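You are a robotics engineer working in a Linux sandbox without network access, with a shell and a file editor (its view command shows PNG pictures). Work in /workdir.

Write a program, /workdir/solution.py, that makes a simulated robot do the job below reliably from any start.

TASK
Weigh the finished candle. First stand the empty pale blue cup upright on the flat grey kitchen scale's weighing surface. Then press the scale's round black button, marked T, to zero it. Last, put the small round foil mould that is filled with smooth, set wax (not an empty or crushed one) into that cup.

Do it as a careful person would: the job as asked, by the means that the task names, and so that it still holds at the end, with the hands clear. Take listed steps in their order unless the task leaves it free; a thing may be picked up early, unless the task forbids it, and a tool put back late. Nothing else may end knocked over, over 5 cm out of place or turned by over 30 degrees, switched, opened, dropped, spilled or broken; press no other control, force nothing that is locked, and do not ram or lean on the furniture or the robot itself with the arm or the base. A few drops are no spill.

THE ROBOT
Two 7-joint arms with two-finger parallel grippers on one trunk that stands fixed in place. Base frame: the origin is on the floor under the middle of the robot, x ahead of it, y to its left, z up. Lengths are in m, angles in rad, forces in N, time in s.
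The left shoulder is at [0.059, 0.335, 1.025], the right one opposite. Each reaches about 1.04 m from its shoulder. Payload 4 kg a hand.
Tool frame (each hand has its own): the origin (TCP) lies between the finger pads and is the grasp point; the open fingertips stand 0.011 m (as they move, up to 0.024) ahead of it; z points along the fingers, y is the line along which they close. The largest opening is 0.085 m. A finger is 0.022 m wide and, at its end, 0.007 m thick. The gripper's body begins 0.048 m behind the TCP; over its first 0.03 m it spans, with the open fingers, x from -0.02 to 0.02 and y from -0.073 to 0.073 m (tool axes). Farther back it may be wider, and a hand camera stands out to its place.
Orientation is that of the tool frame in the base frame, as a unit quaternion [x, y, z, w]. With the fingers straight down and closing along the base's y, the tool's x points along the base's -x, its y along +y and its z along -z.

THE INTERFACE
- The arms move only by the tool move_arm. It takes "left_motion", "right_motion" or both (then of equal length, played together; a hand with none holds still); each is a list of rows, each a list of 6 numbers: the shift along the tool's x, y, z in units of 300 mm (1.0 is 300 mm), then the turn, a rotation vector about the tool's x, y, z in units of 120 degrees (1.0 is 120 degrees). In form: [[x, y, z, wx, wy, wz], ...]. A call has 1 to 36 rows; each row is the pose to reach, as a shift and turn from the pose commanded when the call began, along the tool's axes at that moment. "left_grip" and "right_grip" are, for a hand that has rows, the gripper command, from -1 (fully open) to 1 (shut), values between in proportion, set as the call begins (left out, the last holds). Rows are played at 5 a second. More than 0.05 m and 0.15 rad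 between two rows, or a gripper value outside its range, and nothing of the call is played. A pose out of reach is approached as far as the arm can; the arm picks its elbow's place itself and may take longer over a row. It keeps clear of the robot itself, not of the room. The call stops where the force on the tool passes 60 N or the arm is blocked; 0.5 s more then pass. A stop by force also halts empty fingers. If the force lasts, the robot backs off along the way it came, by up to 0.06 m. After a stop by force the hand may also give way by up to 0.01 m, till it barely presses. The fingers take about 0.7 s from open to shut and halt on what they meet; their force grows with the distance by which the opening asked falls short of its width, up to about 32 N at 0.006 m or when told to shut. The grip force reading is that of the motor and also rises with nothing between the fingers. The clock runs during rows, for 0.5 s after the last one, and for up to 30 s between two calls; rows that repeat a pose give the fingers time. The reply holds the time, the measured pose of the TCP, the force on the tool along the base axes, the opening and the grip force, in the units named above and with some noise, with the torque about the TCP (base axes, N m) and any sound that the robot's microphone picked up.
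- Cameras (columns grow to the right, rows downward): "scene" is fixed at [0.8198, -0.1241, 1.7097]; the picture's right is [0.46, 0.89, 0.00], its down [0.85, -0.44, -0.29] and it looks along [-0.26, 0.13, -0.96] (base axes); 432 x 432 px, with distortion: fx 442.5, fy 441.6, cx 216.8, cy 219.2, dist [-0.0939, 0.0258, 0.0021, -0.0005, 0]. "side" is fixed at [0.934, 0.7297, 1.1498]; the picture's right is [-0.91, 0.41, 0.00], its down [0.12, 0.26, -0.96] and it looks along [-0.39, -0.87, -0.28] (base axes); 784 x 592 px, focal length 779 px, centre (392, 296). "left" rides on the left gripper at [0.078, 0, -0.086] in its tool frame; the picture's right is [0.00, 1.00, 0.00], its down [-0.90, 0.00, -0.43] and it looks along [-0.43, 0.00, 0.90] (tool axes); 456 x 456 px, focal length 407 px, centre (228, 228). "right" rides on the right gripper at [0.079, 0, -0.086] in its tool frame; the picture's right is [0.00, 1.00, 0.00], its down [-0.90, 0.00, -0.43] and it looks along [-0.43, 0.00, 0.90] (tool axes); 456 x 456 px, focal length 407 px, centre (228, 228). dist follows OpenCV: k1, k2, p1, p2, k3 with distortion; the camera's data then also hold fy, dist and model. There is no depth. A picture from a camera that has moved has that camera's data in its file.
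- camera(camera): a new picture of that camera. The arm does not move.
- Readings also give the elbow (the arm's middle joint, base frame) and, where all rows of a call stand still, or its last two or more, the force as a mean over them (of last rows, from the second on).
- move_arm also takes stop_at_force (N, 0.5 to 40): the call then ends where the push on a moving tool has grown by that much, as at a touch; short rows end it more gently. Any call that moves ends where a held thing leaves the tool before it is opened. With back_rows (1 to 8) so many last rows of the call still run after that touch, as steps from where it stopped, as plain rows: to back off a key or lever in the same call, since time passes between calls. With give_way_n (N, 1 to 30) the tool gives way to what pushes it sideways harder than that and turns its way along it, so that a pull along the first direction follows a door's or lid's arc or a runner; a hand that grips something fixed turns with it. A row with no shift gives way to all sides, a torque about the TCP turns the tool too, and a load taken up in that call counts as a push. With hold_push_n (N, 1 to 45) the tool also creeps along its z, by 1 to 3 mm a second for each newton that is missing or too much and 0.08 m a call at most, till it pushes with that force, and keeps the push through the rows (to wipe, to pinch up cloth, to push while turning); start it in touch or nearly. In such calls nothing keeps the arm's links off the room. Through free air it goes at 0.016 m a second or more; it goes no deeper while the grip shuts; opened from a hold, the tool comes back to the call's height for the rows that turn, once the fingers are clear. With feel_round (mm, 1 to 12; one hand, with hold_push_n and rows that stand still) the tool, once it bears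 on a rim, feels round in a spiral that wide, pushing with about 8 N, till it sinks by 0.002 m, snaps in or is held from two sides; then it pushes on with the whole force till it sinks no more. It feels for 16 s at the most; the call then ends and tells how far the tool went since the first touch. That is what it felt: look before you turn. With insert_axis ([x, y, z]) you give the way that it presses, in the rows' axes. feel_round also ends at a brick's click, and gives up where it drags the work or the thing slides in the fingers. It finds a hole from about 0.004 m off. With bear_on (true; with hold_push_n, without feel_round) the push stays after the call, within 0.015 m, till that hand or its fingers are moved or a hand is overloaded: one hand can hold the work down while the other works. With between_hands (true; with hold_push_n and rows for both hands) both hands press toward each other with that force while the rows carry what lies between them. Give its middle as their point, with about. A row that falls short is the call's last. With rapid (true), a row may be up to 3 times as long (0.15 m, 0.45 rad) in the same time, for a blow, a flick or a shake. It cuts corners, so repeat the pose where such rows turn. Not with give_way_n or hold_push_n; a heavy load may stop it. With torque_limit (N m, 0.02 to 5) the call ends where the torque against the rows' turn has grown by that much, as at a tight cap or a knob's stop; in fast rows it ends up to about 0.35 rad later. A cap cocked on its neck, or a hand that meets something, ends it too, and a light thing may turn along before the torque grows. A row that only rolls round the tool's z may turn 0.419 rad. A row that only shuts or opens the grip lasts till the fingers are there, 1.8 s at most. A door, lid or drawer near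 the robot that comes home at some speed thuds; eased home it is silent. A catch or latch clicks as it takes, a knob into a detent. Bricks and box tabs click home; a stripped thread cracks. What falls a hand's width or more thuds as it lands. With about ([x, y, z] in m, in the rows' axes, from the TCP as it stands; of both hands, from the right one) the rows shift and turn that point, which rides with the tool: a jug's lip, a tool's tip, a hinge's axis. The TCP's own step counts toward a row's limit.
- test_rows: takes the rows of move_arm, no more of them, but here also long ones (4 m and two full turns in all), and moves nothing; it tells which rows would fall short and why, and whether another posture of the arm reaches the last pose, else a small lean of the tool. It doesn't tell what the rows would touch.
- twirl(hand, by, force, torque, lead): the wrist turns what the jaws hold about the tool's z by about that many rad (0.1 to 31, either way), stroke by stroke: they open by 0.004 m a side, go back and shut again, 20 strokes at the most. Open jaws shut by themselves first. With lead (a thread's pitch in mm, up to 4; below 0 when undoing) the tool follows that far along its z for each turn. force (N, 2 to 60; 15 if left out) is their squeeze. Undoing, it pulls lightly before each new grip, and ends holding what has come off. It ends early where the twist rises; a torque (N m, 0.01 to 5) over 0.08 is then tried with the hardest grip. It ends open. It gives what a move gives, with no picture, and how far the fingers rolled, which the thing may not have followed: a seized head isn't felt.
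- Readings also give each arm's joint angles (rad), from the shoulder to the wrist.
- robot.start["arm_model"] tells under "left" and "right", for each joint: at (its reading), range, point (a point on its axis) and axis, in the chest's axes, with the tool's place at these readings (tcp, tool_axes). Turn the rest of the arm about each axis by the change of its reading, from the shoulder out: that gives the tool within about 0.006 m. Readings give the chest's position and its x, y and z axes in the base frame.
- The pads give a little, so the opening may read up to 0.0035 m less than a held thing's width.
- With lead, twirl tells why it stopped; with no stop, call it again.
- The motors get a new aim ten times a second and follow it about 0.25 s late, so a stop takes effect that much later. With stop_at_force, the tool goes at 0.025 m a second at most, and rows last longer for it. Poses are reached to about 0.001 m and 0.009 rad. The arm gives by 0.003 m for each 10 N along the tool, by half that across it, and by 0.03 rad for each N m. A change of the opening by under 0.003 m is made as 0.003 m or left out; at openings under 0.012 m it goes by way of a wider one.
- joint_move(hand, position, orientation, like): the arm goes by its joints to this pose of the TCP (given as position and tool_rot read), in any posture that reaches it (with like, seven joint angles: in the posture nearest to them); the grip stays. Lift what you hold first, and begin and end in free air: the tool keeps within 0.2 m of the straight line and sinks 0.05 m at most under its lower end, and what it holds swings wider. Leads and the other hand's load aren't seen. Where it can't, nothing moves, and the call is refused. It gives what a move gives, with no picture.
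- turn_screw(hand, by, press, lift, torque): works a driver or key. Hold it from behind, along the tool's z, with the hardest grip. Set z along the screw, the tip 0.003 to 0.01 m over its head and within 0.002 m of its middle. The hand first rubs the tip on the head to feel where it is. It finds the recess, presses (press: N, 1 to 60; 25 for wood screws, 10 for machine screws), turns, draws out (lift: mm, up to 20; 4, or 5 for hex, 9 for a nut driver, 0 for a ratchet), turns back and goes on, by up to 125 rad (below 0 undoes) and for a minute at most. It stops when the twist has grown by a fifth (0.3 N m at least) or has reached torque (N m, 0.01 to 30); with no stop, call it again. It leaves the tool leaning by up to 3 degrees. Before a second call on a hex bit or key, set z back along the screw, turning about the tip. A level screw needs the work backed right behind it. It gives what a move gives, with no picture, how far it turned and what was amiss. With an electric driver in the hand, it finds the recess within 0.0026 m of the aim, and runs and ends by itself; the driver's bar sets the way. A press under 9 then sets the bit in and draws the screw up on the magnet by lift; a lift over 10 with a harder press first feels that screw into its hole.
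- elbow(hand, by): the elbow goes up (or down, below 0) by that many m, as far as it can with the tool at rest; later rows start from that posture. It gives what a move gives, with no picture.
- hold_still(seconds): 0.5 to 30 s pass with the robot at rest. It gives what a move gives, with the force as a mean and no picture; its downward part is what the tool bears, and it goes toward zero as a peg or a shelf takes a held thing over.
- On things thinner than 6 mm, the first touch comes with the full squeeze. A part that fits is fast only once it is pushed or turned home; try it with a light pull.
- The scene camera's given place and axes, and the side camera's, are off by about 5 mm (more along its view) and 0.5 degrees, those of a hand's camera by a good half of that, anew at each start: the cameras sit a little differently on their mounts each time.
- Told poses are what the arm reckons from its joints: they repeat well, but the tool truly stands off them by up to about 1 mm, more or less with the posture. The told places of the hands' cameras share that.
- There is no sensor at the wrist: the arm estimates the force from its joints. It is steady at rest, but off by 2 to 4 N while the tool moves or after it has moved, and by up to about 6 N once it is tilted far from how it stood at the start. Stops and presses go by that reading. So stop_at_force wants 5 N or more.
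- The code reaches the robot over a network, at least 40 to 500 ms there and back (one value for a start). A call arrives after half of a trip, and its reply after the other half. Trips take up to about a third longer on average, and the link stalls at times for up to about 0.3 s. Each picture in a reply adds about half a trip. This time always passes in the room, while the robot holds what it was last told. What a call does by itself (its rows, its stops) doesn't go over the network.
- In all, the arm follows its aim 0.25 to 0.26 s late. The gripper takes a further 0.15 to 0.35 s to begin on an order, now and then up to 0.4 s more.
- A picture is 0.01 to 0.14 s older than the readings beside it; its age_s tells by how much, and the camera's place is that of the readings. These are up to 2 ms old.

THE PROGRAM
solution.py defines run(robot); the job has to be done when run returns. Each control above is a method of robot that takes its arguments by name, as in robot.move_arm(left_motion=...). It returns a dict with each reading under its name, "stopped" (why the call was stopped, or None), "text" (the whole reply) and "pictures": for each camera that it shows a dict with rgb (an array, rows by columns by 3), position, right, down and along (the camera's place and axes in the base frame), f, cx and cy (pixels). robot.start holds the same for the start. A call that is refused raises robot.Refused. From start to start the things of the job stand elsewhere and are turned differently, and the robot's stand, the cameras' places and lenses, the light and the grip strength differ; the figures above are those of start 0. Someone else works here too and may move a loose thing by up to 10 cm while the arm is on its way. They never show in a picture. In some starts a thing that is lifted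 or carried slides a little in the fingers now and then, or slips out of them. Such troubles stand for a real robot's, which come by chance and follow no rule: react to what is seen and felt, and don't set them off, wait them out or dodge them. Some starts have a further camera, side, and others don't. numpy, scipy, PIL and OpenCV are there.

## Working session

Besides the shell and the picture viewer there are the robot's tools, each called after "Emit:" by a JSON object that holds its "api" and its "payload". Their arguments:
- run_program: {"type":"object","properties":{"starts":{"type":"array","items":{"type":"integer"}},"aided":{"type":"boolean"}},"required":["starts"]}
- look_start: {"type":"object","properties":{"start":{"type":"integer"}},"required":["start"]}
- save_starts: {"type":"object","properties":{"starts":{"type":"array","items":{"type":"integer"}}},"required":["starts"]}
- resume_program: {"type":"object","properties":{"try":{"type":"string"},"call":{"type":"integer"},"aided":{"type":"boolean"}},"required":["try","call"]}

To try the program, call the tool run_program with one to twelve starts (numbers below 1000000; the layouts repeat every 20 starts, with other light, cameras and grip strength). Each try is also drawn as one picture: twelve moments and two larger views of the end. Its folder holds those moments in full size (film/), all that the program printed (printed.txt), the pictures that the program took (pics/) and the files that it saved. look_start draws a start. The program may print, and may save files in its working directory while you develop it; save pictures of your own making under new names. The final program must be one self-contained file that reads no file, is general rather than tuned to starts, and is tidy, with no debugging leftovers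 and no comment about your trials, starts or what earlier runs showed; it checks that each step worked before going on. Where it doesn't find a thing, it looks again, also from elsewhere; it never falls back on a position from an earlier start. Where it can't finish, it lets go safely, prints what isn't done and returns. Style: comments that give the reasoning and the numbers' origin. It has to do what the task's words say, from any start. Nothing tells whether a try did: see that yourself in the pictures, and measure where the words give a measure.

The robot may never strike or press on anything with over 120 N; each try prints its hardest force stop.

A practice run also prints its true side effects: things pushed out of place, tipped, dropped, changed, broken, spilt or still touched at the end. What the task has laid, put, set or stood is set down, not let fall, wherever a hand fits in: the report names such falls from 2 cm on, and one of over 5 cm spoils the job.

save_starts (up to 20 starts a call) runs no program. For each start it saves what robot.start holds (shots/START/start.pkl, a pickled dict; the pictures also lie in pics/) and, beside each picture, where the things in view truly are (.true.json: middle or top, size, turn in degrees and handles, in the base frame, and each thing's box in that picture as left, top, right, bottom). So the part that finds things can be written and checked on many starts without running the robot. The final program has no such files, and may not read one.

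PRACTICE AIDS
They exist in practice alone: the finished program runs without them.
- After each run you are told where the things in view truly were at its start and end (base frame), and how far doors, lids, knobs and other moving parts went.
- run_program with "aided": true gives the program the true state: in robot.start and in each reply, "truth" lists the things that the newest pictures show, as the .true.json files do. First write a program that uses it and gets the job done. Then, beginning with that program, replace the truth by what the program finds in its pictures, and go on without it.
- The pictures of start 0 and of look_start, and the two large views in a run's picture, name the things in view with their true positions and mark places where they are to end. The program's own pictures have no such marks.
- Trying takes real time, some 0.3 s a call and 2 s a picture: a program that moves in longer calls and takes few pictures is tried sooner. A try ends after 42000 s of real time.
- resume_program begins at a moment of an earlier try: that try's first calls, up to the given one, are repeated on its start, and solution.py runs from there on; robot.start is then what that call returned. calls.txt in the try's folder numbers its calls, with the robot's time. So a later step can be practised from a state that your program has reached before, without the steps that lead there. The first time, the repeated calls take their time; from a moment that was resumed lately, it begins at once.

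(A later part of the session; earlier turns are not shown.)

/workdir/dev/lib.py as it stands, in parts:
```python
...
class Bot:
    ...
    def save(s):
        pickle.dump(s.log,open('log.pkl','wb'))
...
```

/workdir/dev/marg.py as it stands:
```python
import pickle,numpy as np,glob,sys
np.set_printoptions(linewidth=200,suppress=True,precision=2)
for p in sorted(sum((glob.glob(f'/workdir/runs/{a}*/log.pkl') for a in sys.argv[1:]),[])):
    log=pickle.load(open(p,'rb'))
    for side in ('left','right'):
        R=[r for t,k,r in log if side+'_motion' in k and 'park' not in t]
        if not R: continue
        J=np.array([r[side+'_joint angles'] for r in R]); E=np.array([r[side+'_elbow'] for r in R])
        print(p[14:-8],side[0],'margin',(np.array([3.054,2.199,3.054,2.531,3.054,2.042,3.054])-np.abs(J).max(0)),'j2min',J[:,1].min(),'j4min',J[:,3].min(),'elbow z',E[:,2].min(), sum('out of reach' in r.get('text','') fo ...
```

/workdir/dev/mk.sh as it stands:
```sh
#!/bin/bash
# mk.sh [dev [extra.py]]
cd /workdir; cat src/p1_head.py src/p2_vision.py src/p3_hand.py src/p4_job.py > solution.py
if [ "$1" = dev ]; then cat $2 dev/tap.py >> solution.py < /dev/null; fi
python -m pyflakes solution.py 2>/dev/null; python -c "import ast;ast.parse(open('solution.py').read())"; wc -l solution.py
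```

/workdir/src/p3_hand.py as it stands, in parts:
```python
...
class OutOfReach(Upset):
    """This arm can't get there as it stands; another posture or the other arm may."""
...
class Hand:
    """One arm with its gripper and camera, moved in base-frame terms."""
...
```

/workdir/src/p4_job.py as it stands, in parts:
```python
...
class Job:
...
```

Emit:
{"api": "run_program", "payload": {"starts": [2017,1010,1011,1033,1041,1025,1077,1002], "aided": true}}

```text
start 2017: the program ran to its end; ended at 159 s after 65 calls; force stops 0; side effects: none; picture: runs/038_start2017/film.png
truly, at the start (base frame, m): weighing cup middle [0.557, 0.33, 0.794], turned -148.0 degrees; kitchen scale pan top [0.718, 0.0, 0.782], turned -90.0 degrees; kitchen scale tare button middle [0.614, -0.055, 0.783], slid to -0.0 (shut 0.0, open 0.002); wax-filled foil mould middle [0.652, 0.281, 0.771], turned 146.0 degrees; foil mould middle [0.614, 0.445, 0.767], turned 58.0 degrees
truly, at the end (base frame, m): weighing cup middle [0.718, 0.0, 0.812], turned -171.0 degrees; kitchen scale pan top [0.718, 0.0, 0.782], turned -90.0 degrees; kitchen scale tare button middle [0.614, -0.055, 0.783], slid to -0.0 (shut 0.0, open 0.002); wax-filled foil mould middle [0.719, 0.0, 0.793], turned 126.0 degrees; foil mould middle [0.614, 0.445, 0.767], turned 58.0 degrees; cooling tray middle [0.62, -0.47, 0.772], turned -94.0 degrees
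truly, parts that move: kitchen scale tare button slides from 0 (shut) to 2 (open) mm: -0 at the start, -0 to 2 on the way, -0 at the end; upper organiser drawer slides from 0 (shut) to 85 (open) mm: 0 at the start, 0 to 0 on the way, 0 at the end; lower organiser drawer slides from 0 (shut) to 85 (open) mm: 0 at the start, 0 to 0 on the way, 0 at the end
Done.

start 1010: the program ran to its end; ended at 157 s after 72 calls; force stops 0; side effects: none; picture: runs/038_start1010/film.png
truly, at the start (base frame, m): weighing cup middle [0.749, 0.111, 0.794], turned 178.0 degrees; kitchen scale pan top [0.718, -0.1, 0.782], turned -90.0 degrees; kitchen scale tare button middle [0.614, -0.155, 0.783], slid to -0.0 (shut 0.0, open 0.002); wax-filled foil mould middle [0.53, 0.093, 0.771], turned 168.0 degrees; foil mould middle [0.614, 0.345, 0.767], turned 58.0 degrees; foil mould middle [0.691, 0.355, 0.767], turned -81.0 degrees; foil mould middle [0.689, 0.397, 0.767], turned -119.0 degrees; foil mould middle [0.727, 0.414, 0.767], turned 138.0 degrees; sponge middle [0.6, -0.33, 0.78]; foil mould middle [0.672, 0.505, 0.767], turned -69.0 degrees; foil mould middle [0.716, 0.491, 0.767], turned 56.0 degrees; tabbed wick middle [0.8, 0.38, 0.765], turned 155.0 degrees
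truly, at the end (base frame, m): weighing cup middle [0.719, -0.101, 0.812], turned 162.0 degrees; kitchen scale pan top [0.718, -0.1, 0.782], turned -90.0 degrees; kitchen scale tare button middle [0.614, -0.155, 0.783], slid to -0.0 (shut 0.0, open 0.002); wax-filled foil mould middle [0.722, -0.102, 0.793], turned -165.0 degrees; sponge middle [0.6, -0.33, 0.78]; foil mould middle [0.614, 0.345, 0.767], turned 58.0 degrees; cooling tray middle [0.62, -0.57, 0.772], turned -94.0 degrees
truly, parts that move: kitchen scale tare button slides from 0 (shut) to 2 (open) mm: -0 at the start, -0 to 2 on the way, -0 at the end; upper organiser drawer slides from 0 (shut) to 85 (open) mm: 0 at the start, 0 to 0 on the way, 0 at the end; lower organiser drawer slides from 0 (shut) to 85 (open) mm: 0 at the start, 0 to 0 on the way, 0 at the end
 16 t46.3 stand_cup/pick/grip l n3 p[0.7537, 0.1097, 0.8149] F[-0.5, 1.4, -0.4] w0.0751 4.6 ask 0.0730 stopped in row 3 (left hand): the held thing left the tool; the com
Looking again: the wax-filled mould has been moved.
Done.

start 1011: the program ran to its end; ended at 125 s after 63 calls; force stops 0; side effects: none; picture: runs/038_start1011/film.png
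truly, at the start (base frame, m): weighing cup middle [0.711, 0.262, 0.794], turned -92.0 degrees; kitchen scale pan top [0.718, -0.05, 0.782], turned -90.0 degrees; kitchen scale tare button middle [0.614, -0.105, 0.783], slid to -0.0 (shut 0.0, open 0.002); wax-filled foil mould middle [0.712, 0.114, 0.771], turned 130.0 degrees; foil mould middle [0.614, 0.395, 0.767], turned 58.0 degrees; foil mould middle [0.691, 0.405, 0.767], turned -81.0 degrees; foil mould middle [0.689, 0.447, 0.767], turned -119.0 degrees; foil mould middle [0.727, 0.464, 0.767], turned 138.0 degrees; foil mould middle [0.672, 0.555, 0.767], turned -69.0 degrees; sponge middle [0.6, -0.28, 0.78]; foil mould middle [0.716, 0.541, 0.767], turned 56.0 degrees; foil mould middle [0.748, 0.5, 0.767], turned 19.0 degrees; foil mould middle [0.649, 0.601, 0.767], turned 129.0 degrees; tabbed wick middle [0.8, 0.43, 0.765], turned 155.0 degrees; foil mould middle [0.704, 0.581, 0.767], turned -87.0 degrees; steel spoon middle [0.529, 0.627, 0.769], turned -89.0 degrees
truly, at the end (base frame, m): weighing cup middle [0.718, -0.051, 0.812], turned -111.0 degrees; kitchen scale pan top [0.718, -0.05, 0.782], turned -90.0 degrees; kitchen scale tare button middle [0.614, -0.105, 0.783], slid to -0.0 (shut 0.0, open 0.002); wax-filled foil mould middle [0.72, -0.051, 0.793], turned 126.0 degrees; foil mould middle [0.614, 0.395, 0.767], turned 58.0 degrees; steel spoon middle [0.529, 0.627, 0.769], turned -89.0 degrees; cooling tray middle [0.62, -0.52, 0.772], turned -94.0 degrees; sponge middle [0.6, -0.28, 0.78]
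truly, parts that move: kitchen scale tare button slides from 0 (shut) to 2 (open) mm: -0 at the start, -0 to 2 on the way, -0 at the end; upper organiser drawer slides from 0 (shut) to 85 (open) mm: 0 at the start, 0 to 0 on the way, 0 at the end; lower organiser drawer slides from 0 (shut) to 85 (open) mm: 0 at the start, 0 to 0 on the way, 0 at the end
Done.

start 1033: the program ran to its end; ended at 124 s after 66 calls; force stops 0; side effects: none; picture: runs/038_start1033/film.png
truly, at the start (base frame, m): weighing cup middle [0.691, 0.214, 0.794], turned -127.0 degrees; kitchen scale pan top [0.718, -0.05, 0.782], turned -90.0 degrees; kitchen scale tare button middle [0.614, -0.105, 0.783], slid to -0.0 (shut 0.0, open 0.002); wax-filled foil mould middle [0.542, 0.196, 0.771], turned 74.0 degrees; sponge middle [0.6, -0.28, 0.78]; kitchen scale middle [0.7, -0.05, 0.773], turned -90.0 degrees; foil mould middle [0.614, 0.395, 0.767], turned 58.0 degrees
truly, at the end (base frame, m): weighing cup middle [0.72, -0.05, 0.812], turned -146.0 degrees; kitchen scale pan top [0.718, -0.05, 0.782], turned -90.0 degrees; kitchen scale tare button middle [0.614, -0.105, 0.783], slid to -0.0 (shut 0.0, open 0.002); wax-filled foil mould middle [0.722, -0.052, 0.793], turned 49.0 degrees; steel spoon middle [0.529, 0.627, 0.769], turned -89.0 degrees; foil mould middle [0.614, 0.395, 0.767], turned 58.0 degrees; cooling tray middle [0.62, -0.52, 0.772], turned -94.0 degrees; sponge middle [0.6, -0.28, 0.78]
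truly, parts that move: kitchen scale tare button slides from 0 (shut) to 2 (open) mm: -0 at the start, -0 to 2 on the way, -0 at the end; upper organiser drawer slides from 0 (shut) to 85 (open) mm: 0 at the start, 0 to 0 on the way, 0 at the end; lower organiser drawer slides from 0 (shut) to 85 (open) mm: 0 at the start, 0 to 0 on the way, 0 at the end
Done.

start 1041: the program ran to its end; ended at 119 s after 61 calls; force stops 0; side effects: none; picture: runs/038_start1041/film.png
truly, at the start (base frame, m): weighing cup middle [0.681, 0.292, 0.794], turned 6.0 degrees; kitchen scale pan top [0.718, -0.05, 0.782], turned -90.0 degrees; kitchen scale tare button middle [0.614, -0.105, 0.783], slid to -0.0 (shut 0.0, open 0.002); wax-filled foil mould middle [0.568, 0.192, 0.771], turned 153.0 degrees; foil mould middle [0.614, 0.395, 0.767], turned 58.0 degrees; foil mould middle [0.691, 0.405, 0.767], turned -81.0 degrees; foil mould middle [0.689, 0.447, 0.767], turned -119.0 degrees; sponge middle [0.6, -0.28, 0.78]; kitchen scale middle [0.7, -0.05, 0.773], turned -90.0 degrees; foil mould middle [0.727, 0.464, 0.767], turned 138.0 degrees; foil mould middle [0.672, 0.555, 0.767], turned -69.0 degrees
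truly, at the end (base frame, m): weighing cup middle [0.72, -0.05, 0.812], turned -19.0 degrees; kitchen scale pan top [0.718, -0.05, 0.782], turned -90.0 degrees; kitchen scale tare button middle [0.614, -0.105, 0.783], slid to -0.0 (shut 0.0, open 0.002); wax-filled foil mould middle [0.723, -0.052, 0.793], turned 145.0 degrees; foil mould middle [0.614, 0.395, 0.767], turned 58.0 degrees; cooling tray middle [0.62, -0.52, 0.772], turned -94.0 degrees; sponge middle [0.6, -0.28, 0.78]
truly, parts that move: kitchen scale tare button slides from 0 (shut) to 2 (open) mm: -0 at the start, -0 to 2 on the way, -0 at the end; upper organiser drawer slides from 0 (shut) to 85 (open) mm: 0 at the start, 0 to 0 on the way, 0 at the end
Done.

start 1025: the program ran to its end; ended at 131 s after 64 calls; force stops 0; side effects: none; picture: runs/038_start1025/film.png
truly, at the start (base frame, m): weighing cup middle [0.642, 0.162, 0.794], turned 14.0 degrees; kitchen scale pan top [0.718, -0.05, 0.782], turned -90.0 degrees; kitchen scale tare button middle [0.614, -0.105, 0.783], slid to -0.0 (shut 0.0, open 0.002); wax-filled foil mould middle [0.586, 0.302, 0.771], turned 178.0 degrees; sponge middle [0.6, -0.28, 0.78]; kitchen scale middle [0.7, -0.05, 0.773], turned -90.0 degrees
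truly, at the end (base frame, m): weighing cup middle [0.719, -0.05, 0.812], turned 0.0 degrees; kitchen scale pan top [0.718, -0.05, 0.782], turned -90.0 degrees; kitchen scale tare button middle [0.614, -0.105, 0.783], slid to -0.0 (shut 0.0, open 0.002); wax-filled foil mould middle [0.72, -0.05, 0.793], turned 153.0 degrees; foil mould middle [0.614, 0.395, 0.767], turned 58.0 degrees; steel spoon middle [0.528, 0.628, 0.769], turned -89.0 degrees; cooling tray middle [0.62, -0.52, 0.772], turned -94.0 degrees; sponge middle [0.6, -0.28, 0.78]
truly, parts that move: kitchen scale tare button slides from 0 (shut) to 2 (open) mm: -0 at the start, -0 to 2 on the way, -0 at the end; upper organiser drawer slides from 0 (shut) to 85 (open) mm: 0 at the start, 0 to 0 on the way, 0 at the end; lower organiser drawer slides from 0 (shut) to 85 (open) mm: 0 at the start, 0 to 0 on the way, 0 at the end
Done.

start 1077: the program ran to its end; ended at 134 s after 70 calls; force stops 0; side effects: none; picture: runs/038_start1077/film.png
truly, at the start (base frame, m): weighing cup middle [0.557, 0.33, 0.794], turned -148.0 degrees; kitchen scale pan top [0.718, 0.0, 0.782], turned -90.0 degrees; kitchen scale tare button middle [0.614, -0.055, 0.783], slid to -0.0 (shut 0.0, open 0.002); wax-filled foil mould middle [0.652, 0.281, 0.771], turned 146.0 degrees; sponge middle [0.6, -0.23, 0.78]; kitchen scale middle [0.7, 0.0, 0.773], turned -90.0 degrees; foil mould middle [0.614, 0.445, 0.767], turned 58.0 degrees
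truly, at the end (base frame, m): weighing cup middle [0.719, 0.0, 0.812], turned -165.0 degrees; kitchen scale pan top [0.718, 0.0, 0.782], turned -90.0 degrees; kitchen scale tare button middle [0.614, -0.055, 0.783], slid to -0.0 (shut 0.0, open 0.002); wax-filled foil mould middle [0.723, -0.001, 0.793], turned 128.0 degrees; foil mould middle [0.614, 0.445, 0.767], turned 58.0 degrees; cooling tray middle [0.62, -0.47, 0.772], turned -94.0 degrees
truly, parts that move: kitchen scale tare button slides from 0 (shut) to 2 (open) mm: -0 at the start, -0 to 2 on the way, -0 at the end; upper organiser drawer slides from 0 (shut) to 85 (open) mm: 0 at the start, 0 to 0 on the way, 0 at the end; lower organiser drawer slides from 0 (shut) to 85 (open) mm: 0 at the start, 0 to 0 on the way, 0 at the end
Looking again: the cup has been moved.
Done.

start 1002: the program ran to its end; ended at 150 s after 71 calls; force stops 0; side effects: none; picture: runs/038_start1002/film.png
truly, at the start (base frame, m): weighing cup middle [0.783, 0.236, 0.794], turned 92.0 degrees; kitchen scale pan top [0.718, -0.05, 0.782], turned -90.0 degrees; kitchen scale tare button middle [0.614, -0.105, 0.783], slid to -0.0 (shut 0.0, open 0.002); wax-filled foil mould middle [0.543, 0.053, 0.771], turned 123.0 degrees; sponge middle [0.6, -0.28, 0.78]; kitchen scale middle [0.7, -0.05, 0.773], turned -90.0 degrees
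truly, at the end (base frame, m): weighing cup middle [0.719, -0.048, 0.812], turned 71.0 degrees; kitchen scale pan top [0.718, -0.05, 0.782], turned -90.0 degrees; kitchen scale tare button middle [0.614, -0.105, 0.783], slid to -0.0 (shut 0.0, open 0.002); wax-filled foil mould middle [0.721, -0.05, 0.793], turned 131.0 degrees; steel spoon middle [0.529, 0.627, 0.769], turned -89.0 degrees; foil mould middle [0.614, 0.395, 0.767], turned 58.0 degrees; cooling tray middle [0.62, -0.52, 0.772], turned -94.0 degrees; sponge middle [0.6, -0.28, 0.78]
truly, parts that move: kitchen scale tare button slides from 0 (shut) to 2 (open) mm: -0 at the start, -0 to 1.9 on the way, -0 at the end; upper organiser drawer slides from 0 (shut) to 85 (open) mm: 0 at the start, 0 to 0 on the way, 0 at the end; lower organiser drawer slides from 0 (shut) to 85 (open) mm: 0 at the start, 0 to 0 on the way, 0 at the end
Looking again: the wax-filled mould has been moved.
Done.
```

```bash
cd /workdir && python dev/marg.py 038; cat > dev/x_right.py <<'E'
# force the left hand to fall short at a step chosen by layout
_go = Hand.go
import sys as _s
def go(self, *a, **k):
    _go(self, *a, **k)
    f = _s._getframe(1); names = []
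    while f: names.append(f.f_code.co_name); f = f.f_back
    if self.side == 'left' and _WHERE[0] in names and _WHERE[1] in names and 'back_off' not in names:
        raise OutOfReach("forced")
Hand.go = go
_begin = Job.begin
_WHERE = []
def begin(self):
    _begin(self)
    t = self.robot.start['truth']; t = t['things'] if isinstance(t, dict) else t
    x = [c for c in t if c['name'] == 'weighing cup'][0]['centre'][0]
    _WHERE[:] = {0.627: ('stand_cup', 'carry'), 0.749: ('stand_cup', 'carry'), 0.681: ('press_tare', 'press_tare'), 0.657: ('put_mould', 'carry')}.get(round(x, 3), ('stand_cup', 'carry'))
    print(_WHERE)
Job.begin = begin
E
dev/mk.sh dev dev/x_right.py
```

```text
038_start1002 l margin [2.47 1.19 2.76 0.52 2.71 1.   2.64] j2min 0.318 j4min 1.012 elbow z 1.2509 0
038_start1010 l margin [2.39 1.13 2.65 0.42 2.88 0.97 2.51] j2min 0.236 j4min 0.881 elbow z 1.2271 0
038_start1011 l margin [2.42 1.2  2.91 0.93 2.96 0.99 2.85] j2min 0.485 j4min 0.988 elbow z 1.254 0
038_start1025 l margin [2.44 1.2  2.89 0.44 2.9  1.   2.93] j2min 0.244 j4min 1.007 elbow z 1.254 0
038_start1033 l margin [2.44 1.2  2.92 0.36 2.92 1.03 2.96] j2min 0.171 j4min 1.031 elbow z 1.2522 0
038_start1041 l margin [2.41 1.2  2.95 0.44 2.99 1.03 2.92] j2min 0.239 j4min 1.025 elbow z 1.2531 0
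038_start1077 l margin [2.31 1.26 2.62 0.38 2.55 1.07 2.47] j2min 0.091 j4min 1.175 elbow z 1.2712 0
038_start2017 l margin [2.34 1.26 2.66 0.39 2.6  1.07 2.54] j2min 0.127 j4min 1.155 elbow z 1.2719 0
1154 solution.py
```

Emit:
{"api": "run_program", "payload": {"starts": [1004,1001,1003,1017], "aided": true}}

```text
start 1004: the program ran to its end; ended at 221 s after 106 calls; force stops 0; side effects: none; picture: runs/039_start1004/film.png
truly, at the start (base frame, m): weighing cup middle [0.627, 0.127, 0.794], turned 1.0 degrees; kitchen scale pan top [0.768, -0.1, 0.782], turned -90.0 degrees; kitchen scale tare button middle [0.664, -0.155, 0.783], slid to -0.0 (shut 0.0, open 0.002); wax-filled foil mould middle [0.717, 0.182, 0.771], turned 155.0 degrees; sponge middle [0.65, -0.33, 0.78]; foil mould middle [0.664, 0.345, 0.767], turned 58.0 degrees; kitchen scale middle [0.75, -0.1, 0.773], turned -90.0 degrees; foil mould middle [0.741, 0.355, 0.767], turned -81.0 degrees; plastic wax scraper middle [0.735, -0.411, 0.771], turned 80.0 degrees; foil mould middle [0.739, 0.397, 0.767], turned -119.0 degrees
truly, at the end (base frame, m): weighing cup middle [0.768, -0.1, 0.812], turned -21.0 degrees; kitchen scale pan top [0.768, -0.1, 0.782], turned -90.0 degrees; kitchen scale tare button middle [0.664, -0.155, 0.783], slid to -0.0 (shut 0.0, open 0.002); wax-filled foil mould middle [0.774, -0.099, 0.793], turned 134.0 degrees; steel spoon middle [0.579, 0.577, 0.769], turned -89.0 degrees
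truly, parts that move: kitchen scale tare button slides from 0 (shut) to 2 (open) mm: -0 at the start, -0 to 2 on the way, -0 at the end; upper organiser drawer slides from 0 (shut) to 85 (open) mm: 0 at the start, 0 to 0 on the way, 0 at the end; lower organiser drawer slides from 0 (shut) to 85 (open) mm: 0 at the start, 0 to 0 on the way, 0 at the end
['stand_cup', 'carry']
Looking again: forced.
Looking again: forced.
Done.

start 1001: the program ran to its end; ended at 151 s after 73 calls; force stops 0; side effects: none; picture: runs/039_start1001/film.png
truly, at the start (base frame, m): weighing cup middle [0.681, 0.292, 0.794], turned 6.0 degrees; kitchen scale pan top [0.718, -0.05, 0.782], turned -90.0 degrees; kitchen scale tare button middle [0.614, -0.105, 0.783], slid to -0.0 (shut 0.0, open 0.002); wax-filled foil mould middle [0.568, 0.192, 0.771], turned 153.0 degrees; foil mould middle [0.614, 0.395, 0.767], turned 58.0 degrees; kitchen scale middle [0.7, -0.05, 0.773], turned -90.0 degrees; foil mould middle [0.691, 0.405, 0.767], turned -81.0 degrees; sponge middle [0.6, -0.28, 0.78]; foil mould middle [0.689, 0.447, 0.767], turned -119.0 degrees
truly, at the end (base frame, m): weighing cup middle [0.717, -0.05, 0.812], turned -20.0 degrees; kitchen scale pan top [0.718, -0.05, 0.782], turned -90.0 degrees; kitchen scale tare button middle [0.614, -0.105, 0.783], slid to -0.0 (shut 0.0, open 0.002); wax-filled foil mould middle [0.719, -0.048, 0.793], turned 131.0 degrees; steel spoon middle [0.529, 0.627, 0.769], turned -89.0 degrees; foil mould middle [0.614, 0.395, 0.767], turned 58.0 degrees; sponge middle [0.6, -0.28, 0.78]
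truly, parts that move: kitchen scale tare button slides from 0 (shut) to 2 (open) mm: -0 at the start, -0 to 2 on the way, -0 at the end
['press_tare', 'press_tare']
Looking again: forced.
Looking again: forced.
Done.

start 1003: the program ran to its end; ended at 252 s after 125 calls; force stops 0; side effects: none; picture: runs/039_start1003/film.png
truly, at the start (base frame, m): weighing cup middle [0.657, 0.268, 0.794], turned -157.0 degrees; kitchen scale pan top [0.718, -0.05, 0.782], turned -90.0 degrees; kitchen scale tare button middle [0.614, -0.105, 0.783], slid to -0.0 (shut 0.0, open 0.002); wax-filled foil mould middle [0.664, 0.111, 0.771], turned -145.0 degrees; sponge middle [0.6, -0.28, 0.78]; foil mould middle [0.614, 0.395, 0.767], turned 58.0 degrees; kitchen scale middle [0.7, -0.05, 0.773], turned -90.0 degrees; foil mould middle [0.691, 0.405, 0.767], turned -81.0 degrees; foil mould middle [0.689, 0.447, 0.767], turned -119.0 degrees; plastic wax scraper middle [0.685, -0.361, 0.771], turned 80.0 degrees; foil mould middle [0.727, 0.464, 0.767], turned 138.0 degrees
truly, at the end (base frame, m): weighing cup middle [0.72, -0.051, 0.812], turned -172.0 degrees; kitchen scale pan top [0.718, -0.05, 0.782], turned -90.0 degrees; kitchen scale tare button middle [0.614, -0.105, 0.783], slid to -0.0 (shut 0.0, open 0.002); wax-filled foil mould middle [0.723, -0.05, 0.793], turned -158.0 degrees; steel spoon middle [0.529, 0.627, 0.769], turned -89.0 degrees; foil mould middle [0.614, 0.395, 0.767], turned 58.0 degrees; cooling tray middle [0.62, -0.52, 0.772], turned -94.0 degrees; sponge middle [0.6, -0.28, 0.78]
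truly, parts that move: kitchen scale tare button slides from 0 (shut) to 2 (open) mm: -0 at the start, -0 to 2 on the way, -0 at the end; upper organiser drawer slides from 0 (shut) to 85 (open) mm: 0 at the start, 0 to 0 on the way, 0 at the end; lower organiser drawer slides from 0 (shut) to 85 (open) mm: 0 at the start, 0 to 0 on the way, 0 at the end
['put_mould', 'carry']
 18 t49.8 stand_cup/carry/go/go l n22 p[0.6777, 0.1869, 0.8482] F[-0.5, 0.6, 1.0] w0.0728 0.0  stopped in row 7 (left hand): the held thing left the tool; the commanded p
Looking again: the move was stopped: stopped in row 7 (left hand): the held thing left the tool; the commanded pose is now the measured one.
Looking again: the cup has been moved.
Looking again: forced.
Looking again: forced.
Done.

start 1017: the program ran to its end; ended at 225 s after 118 calls; force stops 0; side effects: none; picture: runs/039_start1017/film.png
truly, at the start (base frame, m): weighing cup middle [0.557, 0.33, 0.794], turned -148.0 degrees; kitchen scale pan top [0.718, 0.0, 0.782], turned -90.0 degrees; kitchen scale tare button middle [0.614, -0.055, 0.783], slid to -0.0 (shut 0.0, open 0.002); wax-filled foil mould middle [0.652, 0.281, 0.771], turned 146.0 degrees; sponge middle [0.6, -0.23, 0.78]; kitchen scale middle [0.7, 0.0, 0.773], turned -90.0 degrees; foil mould middle [0.614, 0.445, 0.767], turned 58.0 degrees; plastic wax scraper middle [0.685, -0.311, 0.771], turned 80.0 degrees
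truly, at the end (base frame, m): weighing cup middle [0.719, -0.002, 0.812], turned -168.0 degrees; kitchen scale pan top [0.718, 0.0, 0.782], turned -90.0 degrees; kitchen scale tare button middle [0.614, -0.055, 0.783], slid to -0.0 (shut 0.0, open 0.002); wax-filled foil mould middle [0.722, 0.0, 0.793], turned 125.0 degrees; foil mould middle [0.614, 0.445, 0.767], turned 58.0 degrees; cooling tray middle [0.62, -0.47, 0.772], turned -94.0 degrees
truly, parts that move: kitchen scale tare button slides from 0 (shut) to 2 (open) mm: -0 at the start, -0 to 2 on the way, -0 at the end; upper organiser drawer slides from 0 (shut) to 85 (open) mm: 0 at the start, 0 to 0 on the way, 0 at the end; lower organiser drawer slides from 0 (shut) to 85 (open) mm: 0 at the start, 0 to 0 on the way, 0 at the end
['stand_cup', 'carry']
Looking again: the cup has been moved.
Looking again: forced.
Looking again: forced.
 90 t175.8 put_mould/carry/go/go r n8 p[0.6494, 0.2779, 0.8218] F[-0.9, -1.3, 0.2] w0.0364 0.0  stopped in row 6 (right hand): the held thing left the tool; the commanded
Looking again: the move was stopped: stopped in row 6 (right hand): the held thing left the tool; the commanded pose is now the measured one.
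Done.
```

```bash
cd /workdir && python dev/marg.py 039 && dev/mk.sh && grep -c "truth\|pickle\|_Tap\|forced" solution.py; sed -n '/^    def park/,/^# The job/p' solution.py; sed -n '/^    def work/,$p' solution.py; cp solution.py dev/clean_c.py
```

```text
039_start1001 l margin [2.58 1.2  2.76 0.81 2.8  0.97 2.88] j2min 0.414 j4min 0.995 elbow z 1.253 0
039_start1001 r margin [2.43 1.19 2.54 0.7  2.49 1.1  2.45] j2min 0.555 j4min 1.155 elbow z 1.2529 0
039_start1003 l margin [2.53 1.17 2.6  0.74 2.63 0.98 2.69] j2min 0.387 j4min 1.007 elbow z 1.2452 0
039_start1003 r margin [2.52 1.17 2.63 1.18 2.58 1.1  2.52] j2min 0.564 j4min 1.105 elbow z 1.2441 0
039_start1004 l margin [2.62 1.29 2.5  0.74 2.47 0.78 2.54] j2min 0.375 j4min 0.62 elbow z 1.2872 0
039_start1004 r margin [2.48 0.94 2.62 0.62 2.61 1.02 2.6 ] j2min 0.243 j4min 0.616 elbow z 1.1571 0
039_start1017 l margin [2.4  1.57 2.51 0.39 2.48 1.03 2.49] j2min 0.079 j4min 1.148 elbow z 1.3658 0
039_start1017 r margin [2.27 0.88 2.62 0.77 2.59 0.72 2.6 ] j2min 0.593 j4min 0.363 elbow z 1.1319 0
1091 solution.py
0
    def park(self):
        """Hang in front of the own shoulder, short of the table and off the fixed camera's view of it.

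        Straight moves can wind the shoulder up to a joint's end. Here the upper arm
        stands upright, so a move by the joints unwinds it with the hand hardly stirring.
        It also rolls the camera to the far side, where it rises as the hand leans.
        """
        place = self.shoulder + [0.29, 0.12 * np.sign(self.shoulder[1]), 0.08]
        if self.glide(place, downward(0.0 if self.rotation[0, 0] > 0 else math.pi, 0.0), 0.04):
            raise Upset(f"the {self.side} hand's way back is blocked")
        with suppress(self.robot.Refused):  # the posture that it has will mostly do as well
            self.reply = self.robot.joint_move(
                hand=self.side, position=place.tolist(), like=EASY_POSTURE,
                orientation=Rotation.from_matrix(downward(0.0, 0.0)).as_quat().tolist())


# ======================================================================
# The job
    def work(self):
        """Do whichever step is due, as a look at the scale shows, until the mould is in the cup."""
        self.begin()
        shortfalls = 0
        for _ in range(MOST_SETBACKS):
            try:
                self.inspect()
                if self.cup is None:
                    self.stand_cup()
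                    self.inspect()
                    if self.cup is None:
                        raise Upset("the cup doesn't stand on the weighing surface")
                if not self.tared and not self.filled:
                    self.press_tare()
                if not self.filled:
                    self.put_mould()
                    self.inspect()
                if not self.filled:
                    raise Upset(f"the {MOULD.name} isn't in the cup")
                break
            except (Upset, self.robot.Refused) as setback:
                print(f"Looking again: {setback}.")
                self.let_go()
                if isinstance(setback, OutOfReach):
                    # Parking unwinds the arm, so each hand gets two goes before the other has its turn.
                    self.hand.park()
                    shortfalls += 1
                    self.hand = self.hands[shortfalls // 2 % 2]
        self.hand.park()

    def not_done(self):
        steps = ((self.cup is not None, "standing the cup on the scale"), (self.tared, "zeroing the scale"),
                 (self.filled, "putting the mould into the cup"))
        return [step for done, step in steps if not done]


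def run(robot):
    job = Job(robot)
    try:
        job.work()
    except (Upset, robot.Refused) as setback:
        print(f"Stopping: {setback}.")
    print("Not done: " + "; ".join(job.not_done()) + "." if job.not_done() else "Done.")
```

Emit:
{"api": "run_program", "payload": {"starts": [3000,3001,3002,3003,3004,3005,3006,3007,3008,3009], "aided": false}}

```text
start 3000: the program ran to its end; ended at 135 s after 61 calls; force stops 0; side effects: none; picture: runs/040_start3000/film.png
truly, at the start (base frame, m): weighing cup middle [0.806, 0.054, 0.794], turned -39.0 degrees; kitchen scale pan top [0.768, -0.1, 0.782], turned -90.0 degrees; kitchen scale tare button middle [0.664, -0.155, 0.783], slid to -0.0 (shut 0.0, open 0.002); wax-filled foil mould middle [0.728, 0.193, 0.771], turned -158.0 degrees; sponge middle [0.65, -0.33, 0.78]; kitchen scale middle [0.75, -0.1, 0.773], turned -90.0 degrees
truly, at the end (base frame, m): weighing cup middle [0.769, -0.101, 0.812], turned -49.0 degrees; kitchen scale pan top [0.768, -0.1, 0.782], turned -90.0 degrees; kitchen scale tare button middle [0.664, -0.155, 0.783], slid to -0.0 (shut 0.0, open 0.002); wax-filled foil mould middle [0.772, -0.102, 0.793], turned -178.0 degrees; steel spoon middle [0.578, 0.578, 0.769], turned -89.0 degrees
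truly, parts that move: kitchen scale tare button slides from 0 (shut) to 2 (open) mm: -0 at the start, -0 to 2 on the way, -0 at the end; upper organiser drawer slides from 0 (shut) to 85 (open) mm: 0 at the start, 0 to 0 on the way, 0 at the end; lower organiser drawer slides from 0 (shut) to 85 (open) mm: 0 at the start, 0 to 0 on the way, 0 at the end
Done.

start 3001: the program ran to its end; ended at 129 s after 62 calls; force stops 0; side effects: none; picture: runs/040_start3001/film.png
truly, at the start (base frame, m): weighing cup middle [0.681, 0.292, 0.794], turned 6.0 degrees; kitchen scale pan top [0.718, -0.05, 0.782], turned -90.0 degrees; kitchen scale tare button middle [0.614, -0.105, 0.783], slid to -0.0 (shut 0.0, open 0.002); wax-filled foil mould middle [0.568, 0.192, 0.771], turned 153.0 degrees; kitchen scale middle [0.7, -0.05, 0.773], turned -90.0 degrees; sponge middle [0.6, -0.28, 0.78]
truly, at the end (base frame, m): weighing cup middle [0.718, -0.05, 0.812], turned -21.0 degrees; kitchen scale pan top [0.718, -0.05, 0.782], turned -90.0 degrees; kitchen scale tare button middle [0.614, -0.105, 0.783], slid to -0.0 (shut 0.0, open 0.002); wax-filled foil mould middle [0.722, -0.052, 0.793], turned 144.0 degrees; steel spoon middle [0.529, 0.627, 0.769], turned -89.0 degrees; foil mould middle [0.614, 0.395, 0.767], turned 58.0 degrees; sponge middle [0.6, -0.28, 0.78]
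truly, parts that move: kitchen scale tare button slides from 0 (shut) to 2 (open) mm: -0 at the start, -0 to 2 on the way, -0 at the end; upper organiser drawer slides from 0 (shut) to 85 (open) mm: 0 at the start, 0 to 0 on the way, 0 at the end
Done.

start 3002: the program ran to its end; ended at 138 s after 72 calls; force stops 0; side effects: none; picture: runs/040_start3002/film.png
truly, at the start (base frame, m): weighing cup middle [0.783, 0.236, 0.794], turned 92.0 degrees; kitchen scale pan top [0.718, -0.05, 0.782], turned -90.0 degrees; kitchen scale tare button middle [0.614, -0.105, 0.783], slid to -0.0 (shut 0.0, open 0.002); wax-filled foil mould middle [0.543, 0.053, 0.771], turned 123.0 degrees; foil mould middle [0.614, 0.395, 0.767], turned 58.0 degrees; sponge middle [0.6, -0.28, 0.78]; foil mould middle [0.691, 0.405, 0.767], turned -81.0 degrees; foil mould middle [0.689, 0.447, 0.767], turned -119.0 degrees; kitchen scale middle [0.7, -0.05, 0.773], turned -90.0 degrees; foil mould middle [0.727, 0.464, 0.767], turned 138.0 degrees
truly, at the end (base frame, m): weighing cup middle [0.72, -0.052, 0.812], turned 74.0 degrees; kitchen scale pan top [0.718, -0.05, 0.782], turned -90.0 degrees; kitchen scale tare button middle [0.614, -0.105, 0.783], slid to -0.0 (shut 0.0, open 0.002); wax-filled foil mould middle [0.724, -0.051, 0.793], turned 122.0 degrees; steel spoon middle [0.529, 0.627, 0.769], turned -89.0 degrees; foil mould middle [0.614, 0.395, 0.767], turned 58.0 degrees; cooling tray middle [0.62, -0.52, 0.772], turned -94.0 degrees; sponge middle [0.6, -0.28, 0.78]
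truly, parts that move: kitchen scale tare button slides from 0 (shut) to 2 (open) mm: -0 at the start, -0 to 2 on the way, -0 at the end; upper organiser drawer slides from 0 (shut) to 85 (open) mm: 0 at the start, 0 to 0 on the way, 0 at the end; lower organiser drawer slides from 0 (shut) to 85 (open) mm: 0 at the start, 0 to 0 on the way, 0 at the end
Looking again: the wax-filled mould has been moved.
Done.

start 3003: the program ran to its end; ended at 141 s after 66 calls; force stops 0; side effects: none; picture: runs/040_start3003/film.png
truly, at the start (base frame, m): weighing cup middle [0.657, 0.268, 0.794], turned -157.0 degrees; kitchen scale pan top [0.718, -0.05, 0.782], turned -90.0 degrees; kitchen scale tare button middle [0.614, -0.105, 0.783], slid to -0.0 (shut 0.0, open 0.002); wax-filled foil mould middle [0.664, 0.111, 0.771], turned -145.0 degrees; sponge middle [0.6, -0.28, 0.78]; foil mould middle [0.614, 0.395, 0.767], turned 58.0 degrees; kitchen scale middle [0.7, -0.05, 0.773], turned -90.0 degrees; foil mould middle [0.691, 0.405, 0.767], turned -81.0 degrees; foil mould middle [0.689, 0.447, 0.767], turned -119.0 degrees; foil mould middle [0.727, 0.464, 0.767], turned 138.0 degrees
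truly, at the end (base frame, m): weighing cup middle [0.717, -0.051, 0.812], turned 180.0 degrees; kitchen scale pan top [0.718, -0.05, 0.782], turned -90.0 degrees; kitchen scale tare button middle [0.614, -0.105, 0.783], slid to -0.0 (shut 0.0, open 0.002); wax-filled foil mould middle [0.718, -0.052, 0.793], turned -152.0 degrees; steel spoon middle [0.528, 0.628, 0.769], turned -89.0 degrees; foil mould middle [0.614, 0.395, 0.767], turned 58.0 degrees; cooling tray middle [0.62, -0.52, 0.772], turned -94.0 degrees; sponge middle [0.6, -0.28, 0.78]
truly, parts that move: kitchen scale tare button slides from 0 (shut) to 2 (open) mm: -0 at the start, -0 to 2 on the way, -0 at the end; upper organiser drawer slides from 0 (shut) to 85 (open) mm: 0 at the start, 0 to 0 on the way, 0 at the end; lower organiser drawer slides from 0 (shut) to 85 (open) mm: 0 at the start, 0 to 0 on the way, 0 at the end
Done.

start 3004: the program ran to its end; ended at 125 s after 61 calls; force stops 0; side effects: none; picture: runs/040_start3004/film.png
truly, at the start (base frame, m): weighing cup middle [0.627, 0.127, 0.794], turned 1.0 degrees; kitchen scale pan top [0.768, -0.1, 0.782], turned -90.0 degrees; kitchen scale tare button middle [0.664, -0.155, 0.783], slid to -0.0 (shut 0.0, open 0.002); wax-filled foil mould middle [0.717, 0.182, 0.771], turned 155.0 degrees; sponge middle [0.65, -0.33, 0.78]; kitchen scale middle [0.75, -0.1, 0.773], turned -90.0 degrees; plastic wax scraper middle [0.735, -0.411, 0.771], turned 80.0 degrees
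truly, at the end (base frame, m): weighing cup middle [0.771, -0.099, 0.812], turned -11.0 degrees; kitchen scale pan top [0.768, -0.1, 0.782], turned -90.0 degrees; kitchen scale tare button middle [0.664, -0.155, 0.783], slid to -0.0 (shut 0.0, open 0.002); wax-filled foil mould middle [0.773, -0.101, 0.793], turned 142.0 degrees
truly, parts that move: kitchen scale tare button slides from 0 (shut) to 2 (open) mm: -0 at the start, -0 to 2 on the way, -0 at the end; upper organiser drawer slides from 0 (shut) to 85 (open) mm: 0 at the start, 0 to 0 on the way, 0 at the end; lower organiser drawer slides from 0 (shut) to 85 (open) mm: 0 at the start, 0 to 0 on the way, 0 at the end
Done.

start 3005: the program ran to its end; ended at 169 s after 85 calls; force stops 0; side effects: none; picture: runs/040_start3005/film.png
truly, at the start (base frame, m): weighing cup middle [0.642, 0.162, 0.794], turned 14.0 degrees; kitchen scale pan top [0.718, -0.05, 0.782], turned -90.0 degrees; kitchen scale tare button middle [0.614, -0.105, 0.783], slid to -0.0 (shut 0.0, open 0.002); wax-filled foil mould middle [0.586, 0.302, 0.771], turned 178.0 degrees; foil mould middle [0.614, 0.395, 0.767], turned 58.0 degrees; sponge middle [0.6, -0.28, 0.78]; foil mould middle [0.691, 0.405, 0.767], turned -81.0 degrees; foil mould middle [0.689, 0.447, 0.767], turned -119.0 degrees; kitchen scale middle [0.7, -0.05, 0.773], turned -90.0 degrees; foil mould middle [0.727, 0.464, 0.767], turned 138.0 degrees; foil mould middle [0.672, 0.555, 0.767], turned -69.0 degrees; plastic wax scraper middle [0.685, -0.361, 0.771], turned 80.0 degrees; steel spoon middle [0.529, 0.627, 0.769], turned -89.0 degrees; foil mould middle [0.716, 0.541, 0.767], turned 56.0 degrees; foil mould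 middle [0.748, 0.5, 0.767], turned 19.0 degrees
truly, at the end (base frame, m): weighing cup middle [0.718, -0.05, 0.812], turned 2.0 degrees; kitchen scale pan top [0.718, -0.05, 0.782], turned -90.0 degrees; kitchen scale tare button middle [0.614, -0.105, 0.783], slid to -0.0 (shut 0.0, open 0.002); wax-filled foil mould middle [0.72, -0.052, 0.793], turned 160.0 degrees; steel spoon middle [0.529, 0.627, 0.769], turned -89.0 degrees; foil mould middle [0.614, 0.395, 0.767], turned 58.0 degrees; cooling tray middle [0.62, -0.52, 0.772], turned -94.0 degrees; sponge middle [0.6, -0.28, 0.78]
truly, parts that move: kitchen scale tare button slides from 0 (shut) to 2 (open) mm: -0 at the start, -0 to 2 on the way, -0 at the end; upper organiser drawer slides from 0 (shut) to 85 (open) mm: 0 at the start, 0 to 0 on the way, 0 at the end; lower organiser drawer slides from 0 (shut) to 85 (open) mm: 0 at the start, 0 to 0 on the way, 0 at the end
Looking again: the cup has been moved.
Looking again: the move was stopped: stopped in row 6 (left hand): the held thing left the tool; the commanded pose is now the measured one.
Done.

start 3006: the program ran to its end; ended at 122 s after 62 calls; force stops 0; side effects: none; picture: runs/040_start3006/film.png
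truly, at the start (base frame, m): weighing cup middle [0.63, 0.187, 0.794], turned 110.0 degrees; kitchen scale pan top [0.718, -0.05, 0.782], turned -90.0 degrees; kitchen scale tare button middle [0.614, -0.105, 0.783], slid to -0.0 (shut 0.0, open 0.002); wax-filled foil mould middle [0.783, 0.141, 0.771], turned -97.0 degrees; sponge middle [0.6, -0.28, 0.78]; foil mould middle [0.614, 0.395, 0.767], turned 58.0 degrees
truly, at the end (base frame, m): weighing cup middle [0.718, -0.051, 0.812], turned 94.0 degrees; kitchen scale pan top [0.718, -0.05, 0.782], turned -90.0 degrees; kitchen scale tare button middle [0.614, -0.105, 0.783], slid to -0.0 (shut 0.0, open 0.002); wax-filled foil mould middle [0.719, -0.052, 0.793], turned -111.0 degrees; steel spoon middle [0.529, 0.627, 0.769], turned -89.0 degrees; foil mould middle [0.614, 0.395, 0.767], turned 58.0 degrees; cooling tray middle [0.62, -0.52, 0.772], turned -94.0 degrees; sponge middle [0.6, -0.28, 0.78]
truly, parts that move: kitchen scale tare button slides from 0 (shut) to 2 (open) mm: -0 at the start, -0 to 2 on the way, -0 at the end; upper organiser drawer slides from 0 (shut) to 85 (open) mm: 0 at the start, 0 to 0 on the way, 0 at the end; lower organiser drawer slides from 0 (shut) to 85 (open) mm: 0 at the start, 0 to 0 on the way, 0 at the end
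Done.

start 3007: the program ran to its end; ended at 146 s after 62 calls; force stops 0; side effects: none; picture: runs/040_start3007/film.png
truly, at the start (base frame, m): weighing cup middle [0.627, 0.244, 0.794], turned 3.0 degrees; kitchen scale pan top [0.768, -0.05, 0.782], turned -90.0 degrees; kitchen scale tare button middle [0.664, -0.105, 0.783], slid to -0.0 (shut 0.0, open 0.002); wax-filled foil mould middle [0.777, 0.24, 0.771], turned -157.0 degrees; foil mould middle [0.664, 0.395, 0.767], turned 58.0 degrees; sponge middle [0.65, -0.28, 0.78]; foil mould middle [0.741, 0.405, 0.767], turned -81.0 degrees; foil mould middle [0.739, 0.447, 0.767], turned -119.0 degrees; kitchen scale middle [0.75, -0.05, 0.773], turned -90.0 degrees
truly, at the end (base frame, m): weighing cup middle [0.769, -0.051, 0.812], turned -15.0 degrees; kitchen scale pan top [0.768, -0.05, 0.782], turned -90.0 degrees; kitchen scale tare button middle [0.664, -0.105, 0.783], slid to -0.0 (shut 0.0, open 0.002); wax-filled foil mould middle [0.776, -0.053, 0.793], turned 177.0 degrees
truly, parts that move: kitchen scale tare button slides from 0 (shut) to 2 (open) mm: -0 at the start, -0 to 2 on the way, -0 at the end; upper organiser drawer slides from 0 (shut) to 85 (open) mm: 0 at the start, 0 to 0 on the way, 0 at the end; lower organiser drawer slides from 0 (shut) to 85 (open) mm: 0 at the start, 0 to 0 on the way, 0 at the end
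Done.

start 3008: the program ran to its end; ended at 118 s after 62 calls; force stops 0; side effects: none; picture: runs/040_start3008/film.png
truly, at the start (base frame, m): weighing cup middle [0.803, 0.312, 0.794], turned 130.0 degrees; kitchen scale pan top [0.768, 0.0, 0.782], turned -90.0 degrees; kitchen scale tare button middle [0.664, -0.055, 0.783], slid to -0.0 (shut 0.0, open 0.002); wax-filled foil mould middle [0.589, 0.165, 0.771], turned 69.0 degrees; sponge middle [0.65, -0.23, 0.78]; kitchen scale middle [0.75, 0.0, 0.773], turned -90.0 degrees; foil mould middle [0.664, 0.445, 0.767], turned 58.0 degrees
truly, at the end (base frame, m): weighing cup middle [0.77, 0.0, 0.812], turned 108.0 degrees; kitchen scale pan top [0.768, 0.0, 0.782], turned -90.0 degrees; kitchen scale tare button middle [0.664, -0.055, 0.783], slid to -0.0 (shut 0.0, open 0.002); wax-filled foil mould middle [0.772, -0.002, 0.793], turned 59.0 degrees
truly, parts that move: kitchen scale tare button slides from 0 (shut) to 2 (open) mm: -0 at the start, -0 to 2 on the way, -0 at the end; upper organiser drawer slides from 0 (shut) to 85 (open) mm: 0 at the start, 0 to 0 on the way, 0 at the end; lower organiser drawer slides from 0 (shut) to 85 (open) mm: 0 at the start, 0 to 0 on the way, 0 at the end
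Done.

start 3009: the program ran to its end; ended at 204 s after 97 calls; force stops 0; side effects: none; picture: runs/040_start3009/film.png
truly, at the start (base frame, m): weighing cup middle [0.584, 0.249, 0.794], turned 178.0 degrees; kitchen scale pan top [0.718, -0.1, 0.782], turned -90.0 degrees; kitchen scale tare button middle [0.614, -0.155, 0.783], slid to -0.0 (shut 0.0, open 0.002); wax-filled foil mould middle [0.702, 0.156, 0.771], turned -150.0 degrees; foil mould middle [0.614, 0.345, 0.767], turned 58.0 degrees; foil mould middle [0.691, 0.355, 0.767], turned -81.0 degrees; foil mould middle [0.689, 0.397, 0.767], turned -119.0 degrees; sponge middle [0.6, -0.33, 0.78]; foil mould middle [0.727, 0.414, 0.767], turned 138.0 degrees; kitchen scale middle [0.7, -0.1, 0.773], turned -90.0 degrees; foil mould middle [0.672, 0.505, 0.767], turned -69.0 degrees; tabbed wick middle [0.8, 0.38, 0.765], turned 155.0 degrees; foil mould middle [0.748, 0.45, 0.767], turned 19.0 degrees; foil mould middle [0.716, 0.491, 0.767], turned 56.0 degrees; flower snow globe middle [0.918, 0.228, 0.914], turned -90.0 degrees; tabbed wick middle [0.814, 0.378, 0.767], turned -8.0 degrees
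truly, at the end (base frame, m): weighing cup middle [0.719, -0.101, 0.812], turned 158.0 degrees; kitchen scale pan top [0.718, -0.1, 0.782], turned -90.0 degrees; kitchen scale tare button middle [0.614, -0.155, 0.783], slid to -0.0 (shut 0.0, open 0.002); wax-filled foil mould middle [0.722, -0.102, 0.793], turned -168.0 degrees; steel spoon middle [0.529, 0.577, 0.769], turned -89.0 degrees; sponge middle [0.6, -0.33, 0.78]; hot plate knob middle [0.511, 0.705, 0.792], turned to 0.0 degrees (shut 0.0, open 240.0); foil mould middle [0.614, 0.345, 0.767], turned 58.0 degrees; cooling tray middle [0.62, -0.57, 0.772], turned -94.0 degrees
truly, parts that move: kitchen scale tare button slides from 0 (shut) to 2 (open) mm: -0 at the start, -0 to 2 on the way, -0 at the end; hot plate knob turns from 0 (shut) to 240 (open) degrees: 0 at the start, 0 to 0 on the way, 0 at the end; upper organiser drawer slides from 0 (shut) to 85 (open) mm: 0 at the start, 0 to 0 on the way, 0 at the end; lower organiser drawer slides from 0 (shut) to 85 (open) mm: 0 at the start, 0 to 0 on the way, 0 at the end
Looking again: the scale isn't zeroed.
Done.
```

```bash
cd /workdir && cat runs/040_start3009/calls.txt | awk '{printf "%s:%s%s ", $1,$2,substr($4,1,1)}'; echo; ls runs/040_start3009/pics | grep png | tr '\n' ' '; cat > dev/sh.py <<'E'
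import sys,glob
from PIL import Image, ImageDraw
run=sys.argv[1]; fs=sorted(glob.glob(f'/workdir/runs/{run}/pics/*_left.png'))[int(sys.argv[2]):int(sys.argv[3])]
n=4; S=340; W=Image.new('RGB',(S*n,S*((len(fs)+n-1)//n)))
for i,f in enumerate(fs):
    im=Image.open(f).convert('RGB').resize((S,S)); ImageDraw.Draw(im).text((5,5),f[-12:-9],fill=(255,255,0)); W.paste(im,((i%n)*S,(i//n)*S))
W.save('/workdir/dev/z.png')
E
python dev/sh.py 040_start3009 6 18
```

```text
1:4.0m 2:12.7j 3:17.6m 4:26.0j 5:26.4c 6:32.8m 7:33.2c 8:37.6m 9:38.0c 10:40.8m 11:41.2c 12:43.3m 13:43.7c 14:46.7m 15:47.1c 16:49.8m 17:52.3m 18:58.3m 19:58.7c 20:61.7m 21:63.6m 22:66.3m 23:68.8m 24:69.2c 25:71.8m 26:72.2c 27:74.4m 28:78.6m 29:79.7m 30:80.9m 31:82.0m 32:83.1m 33:84.2m 34:85.3m 35:86.4m 36:88.6m 37:91.1m 38:93.8m 39:94.2c 40:96.0m 41:96.5c 42:98.4m 43:98.9c 44:101.8m 45:102.3c 46:104.4m 47:104.8c 48:107.8m 49:108.2c 50:111.3m 51:113.3m 52:115.4m 53:115.9c 54:118.8m 55:120.8m 56:123.4m 57:125.9m 58:126.3c 59:128.9m 60:129.3c 61:132.0m 62:136.2m 63:137.2m 64:138.4m 65:139.5m 66:140.7m 67:141.8m 68:143.0m 69:145.1m 70:147.7m 71:150.4m 72:150.8c 73:154.3m 74:154.7c 75:157.5m 76:157.9c 77:160.3m 78:160.7c 79:163.2m 80:163.7c 81:165.8m 82:168.3m 83:171.2m 84:173.5m 85:176.4m 86:176.8c 87:180.3m 88:181.9m 89:183.4m 90:185.4m 91:187.3m 92:189.3m 93:192.4m 94:194.9m 95:195.3c 96:201.7m 97:203.5j 
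000_left.png 000_right.png 000_scene.png 000_side.png 007_scene.png 010_left.png 012_left.png 015_left.png 018_left.png 020_left.png 026_left.png 033_left.png 035_left.png 052_left.png 054_left.png 057_left.png 060_left.png 062_left.png 065_left.png 070_left.png 076_left.png 078_left.png 093_left.png 095_left.png 098_left.png 100_left.png 102_left.png 110_left.png 120_left.png 
```

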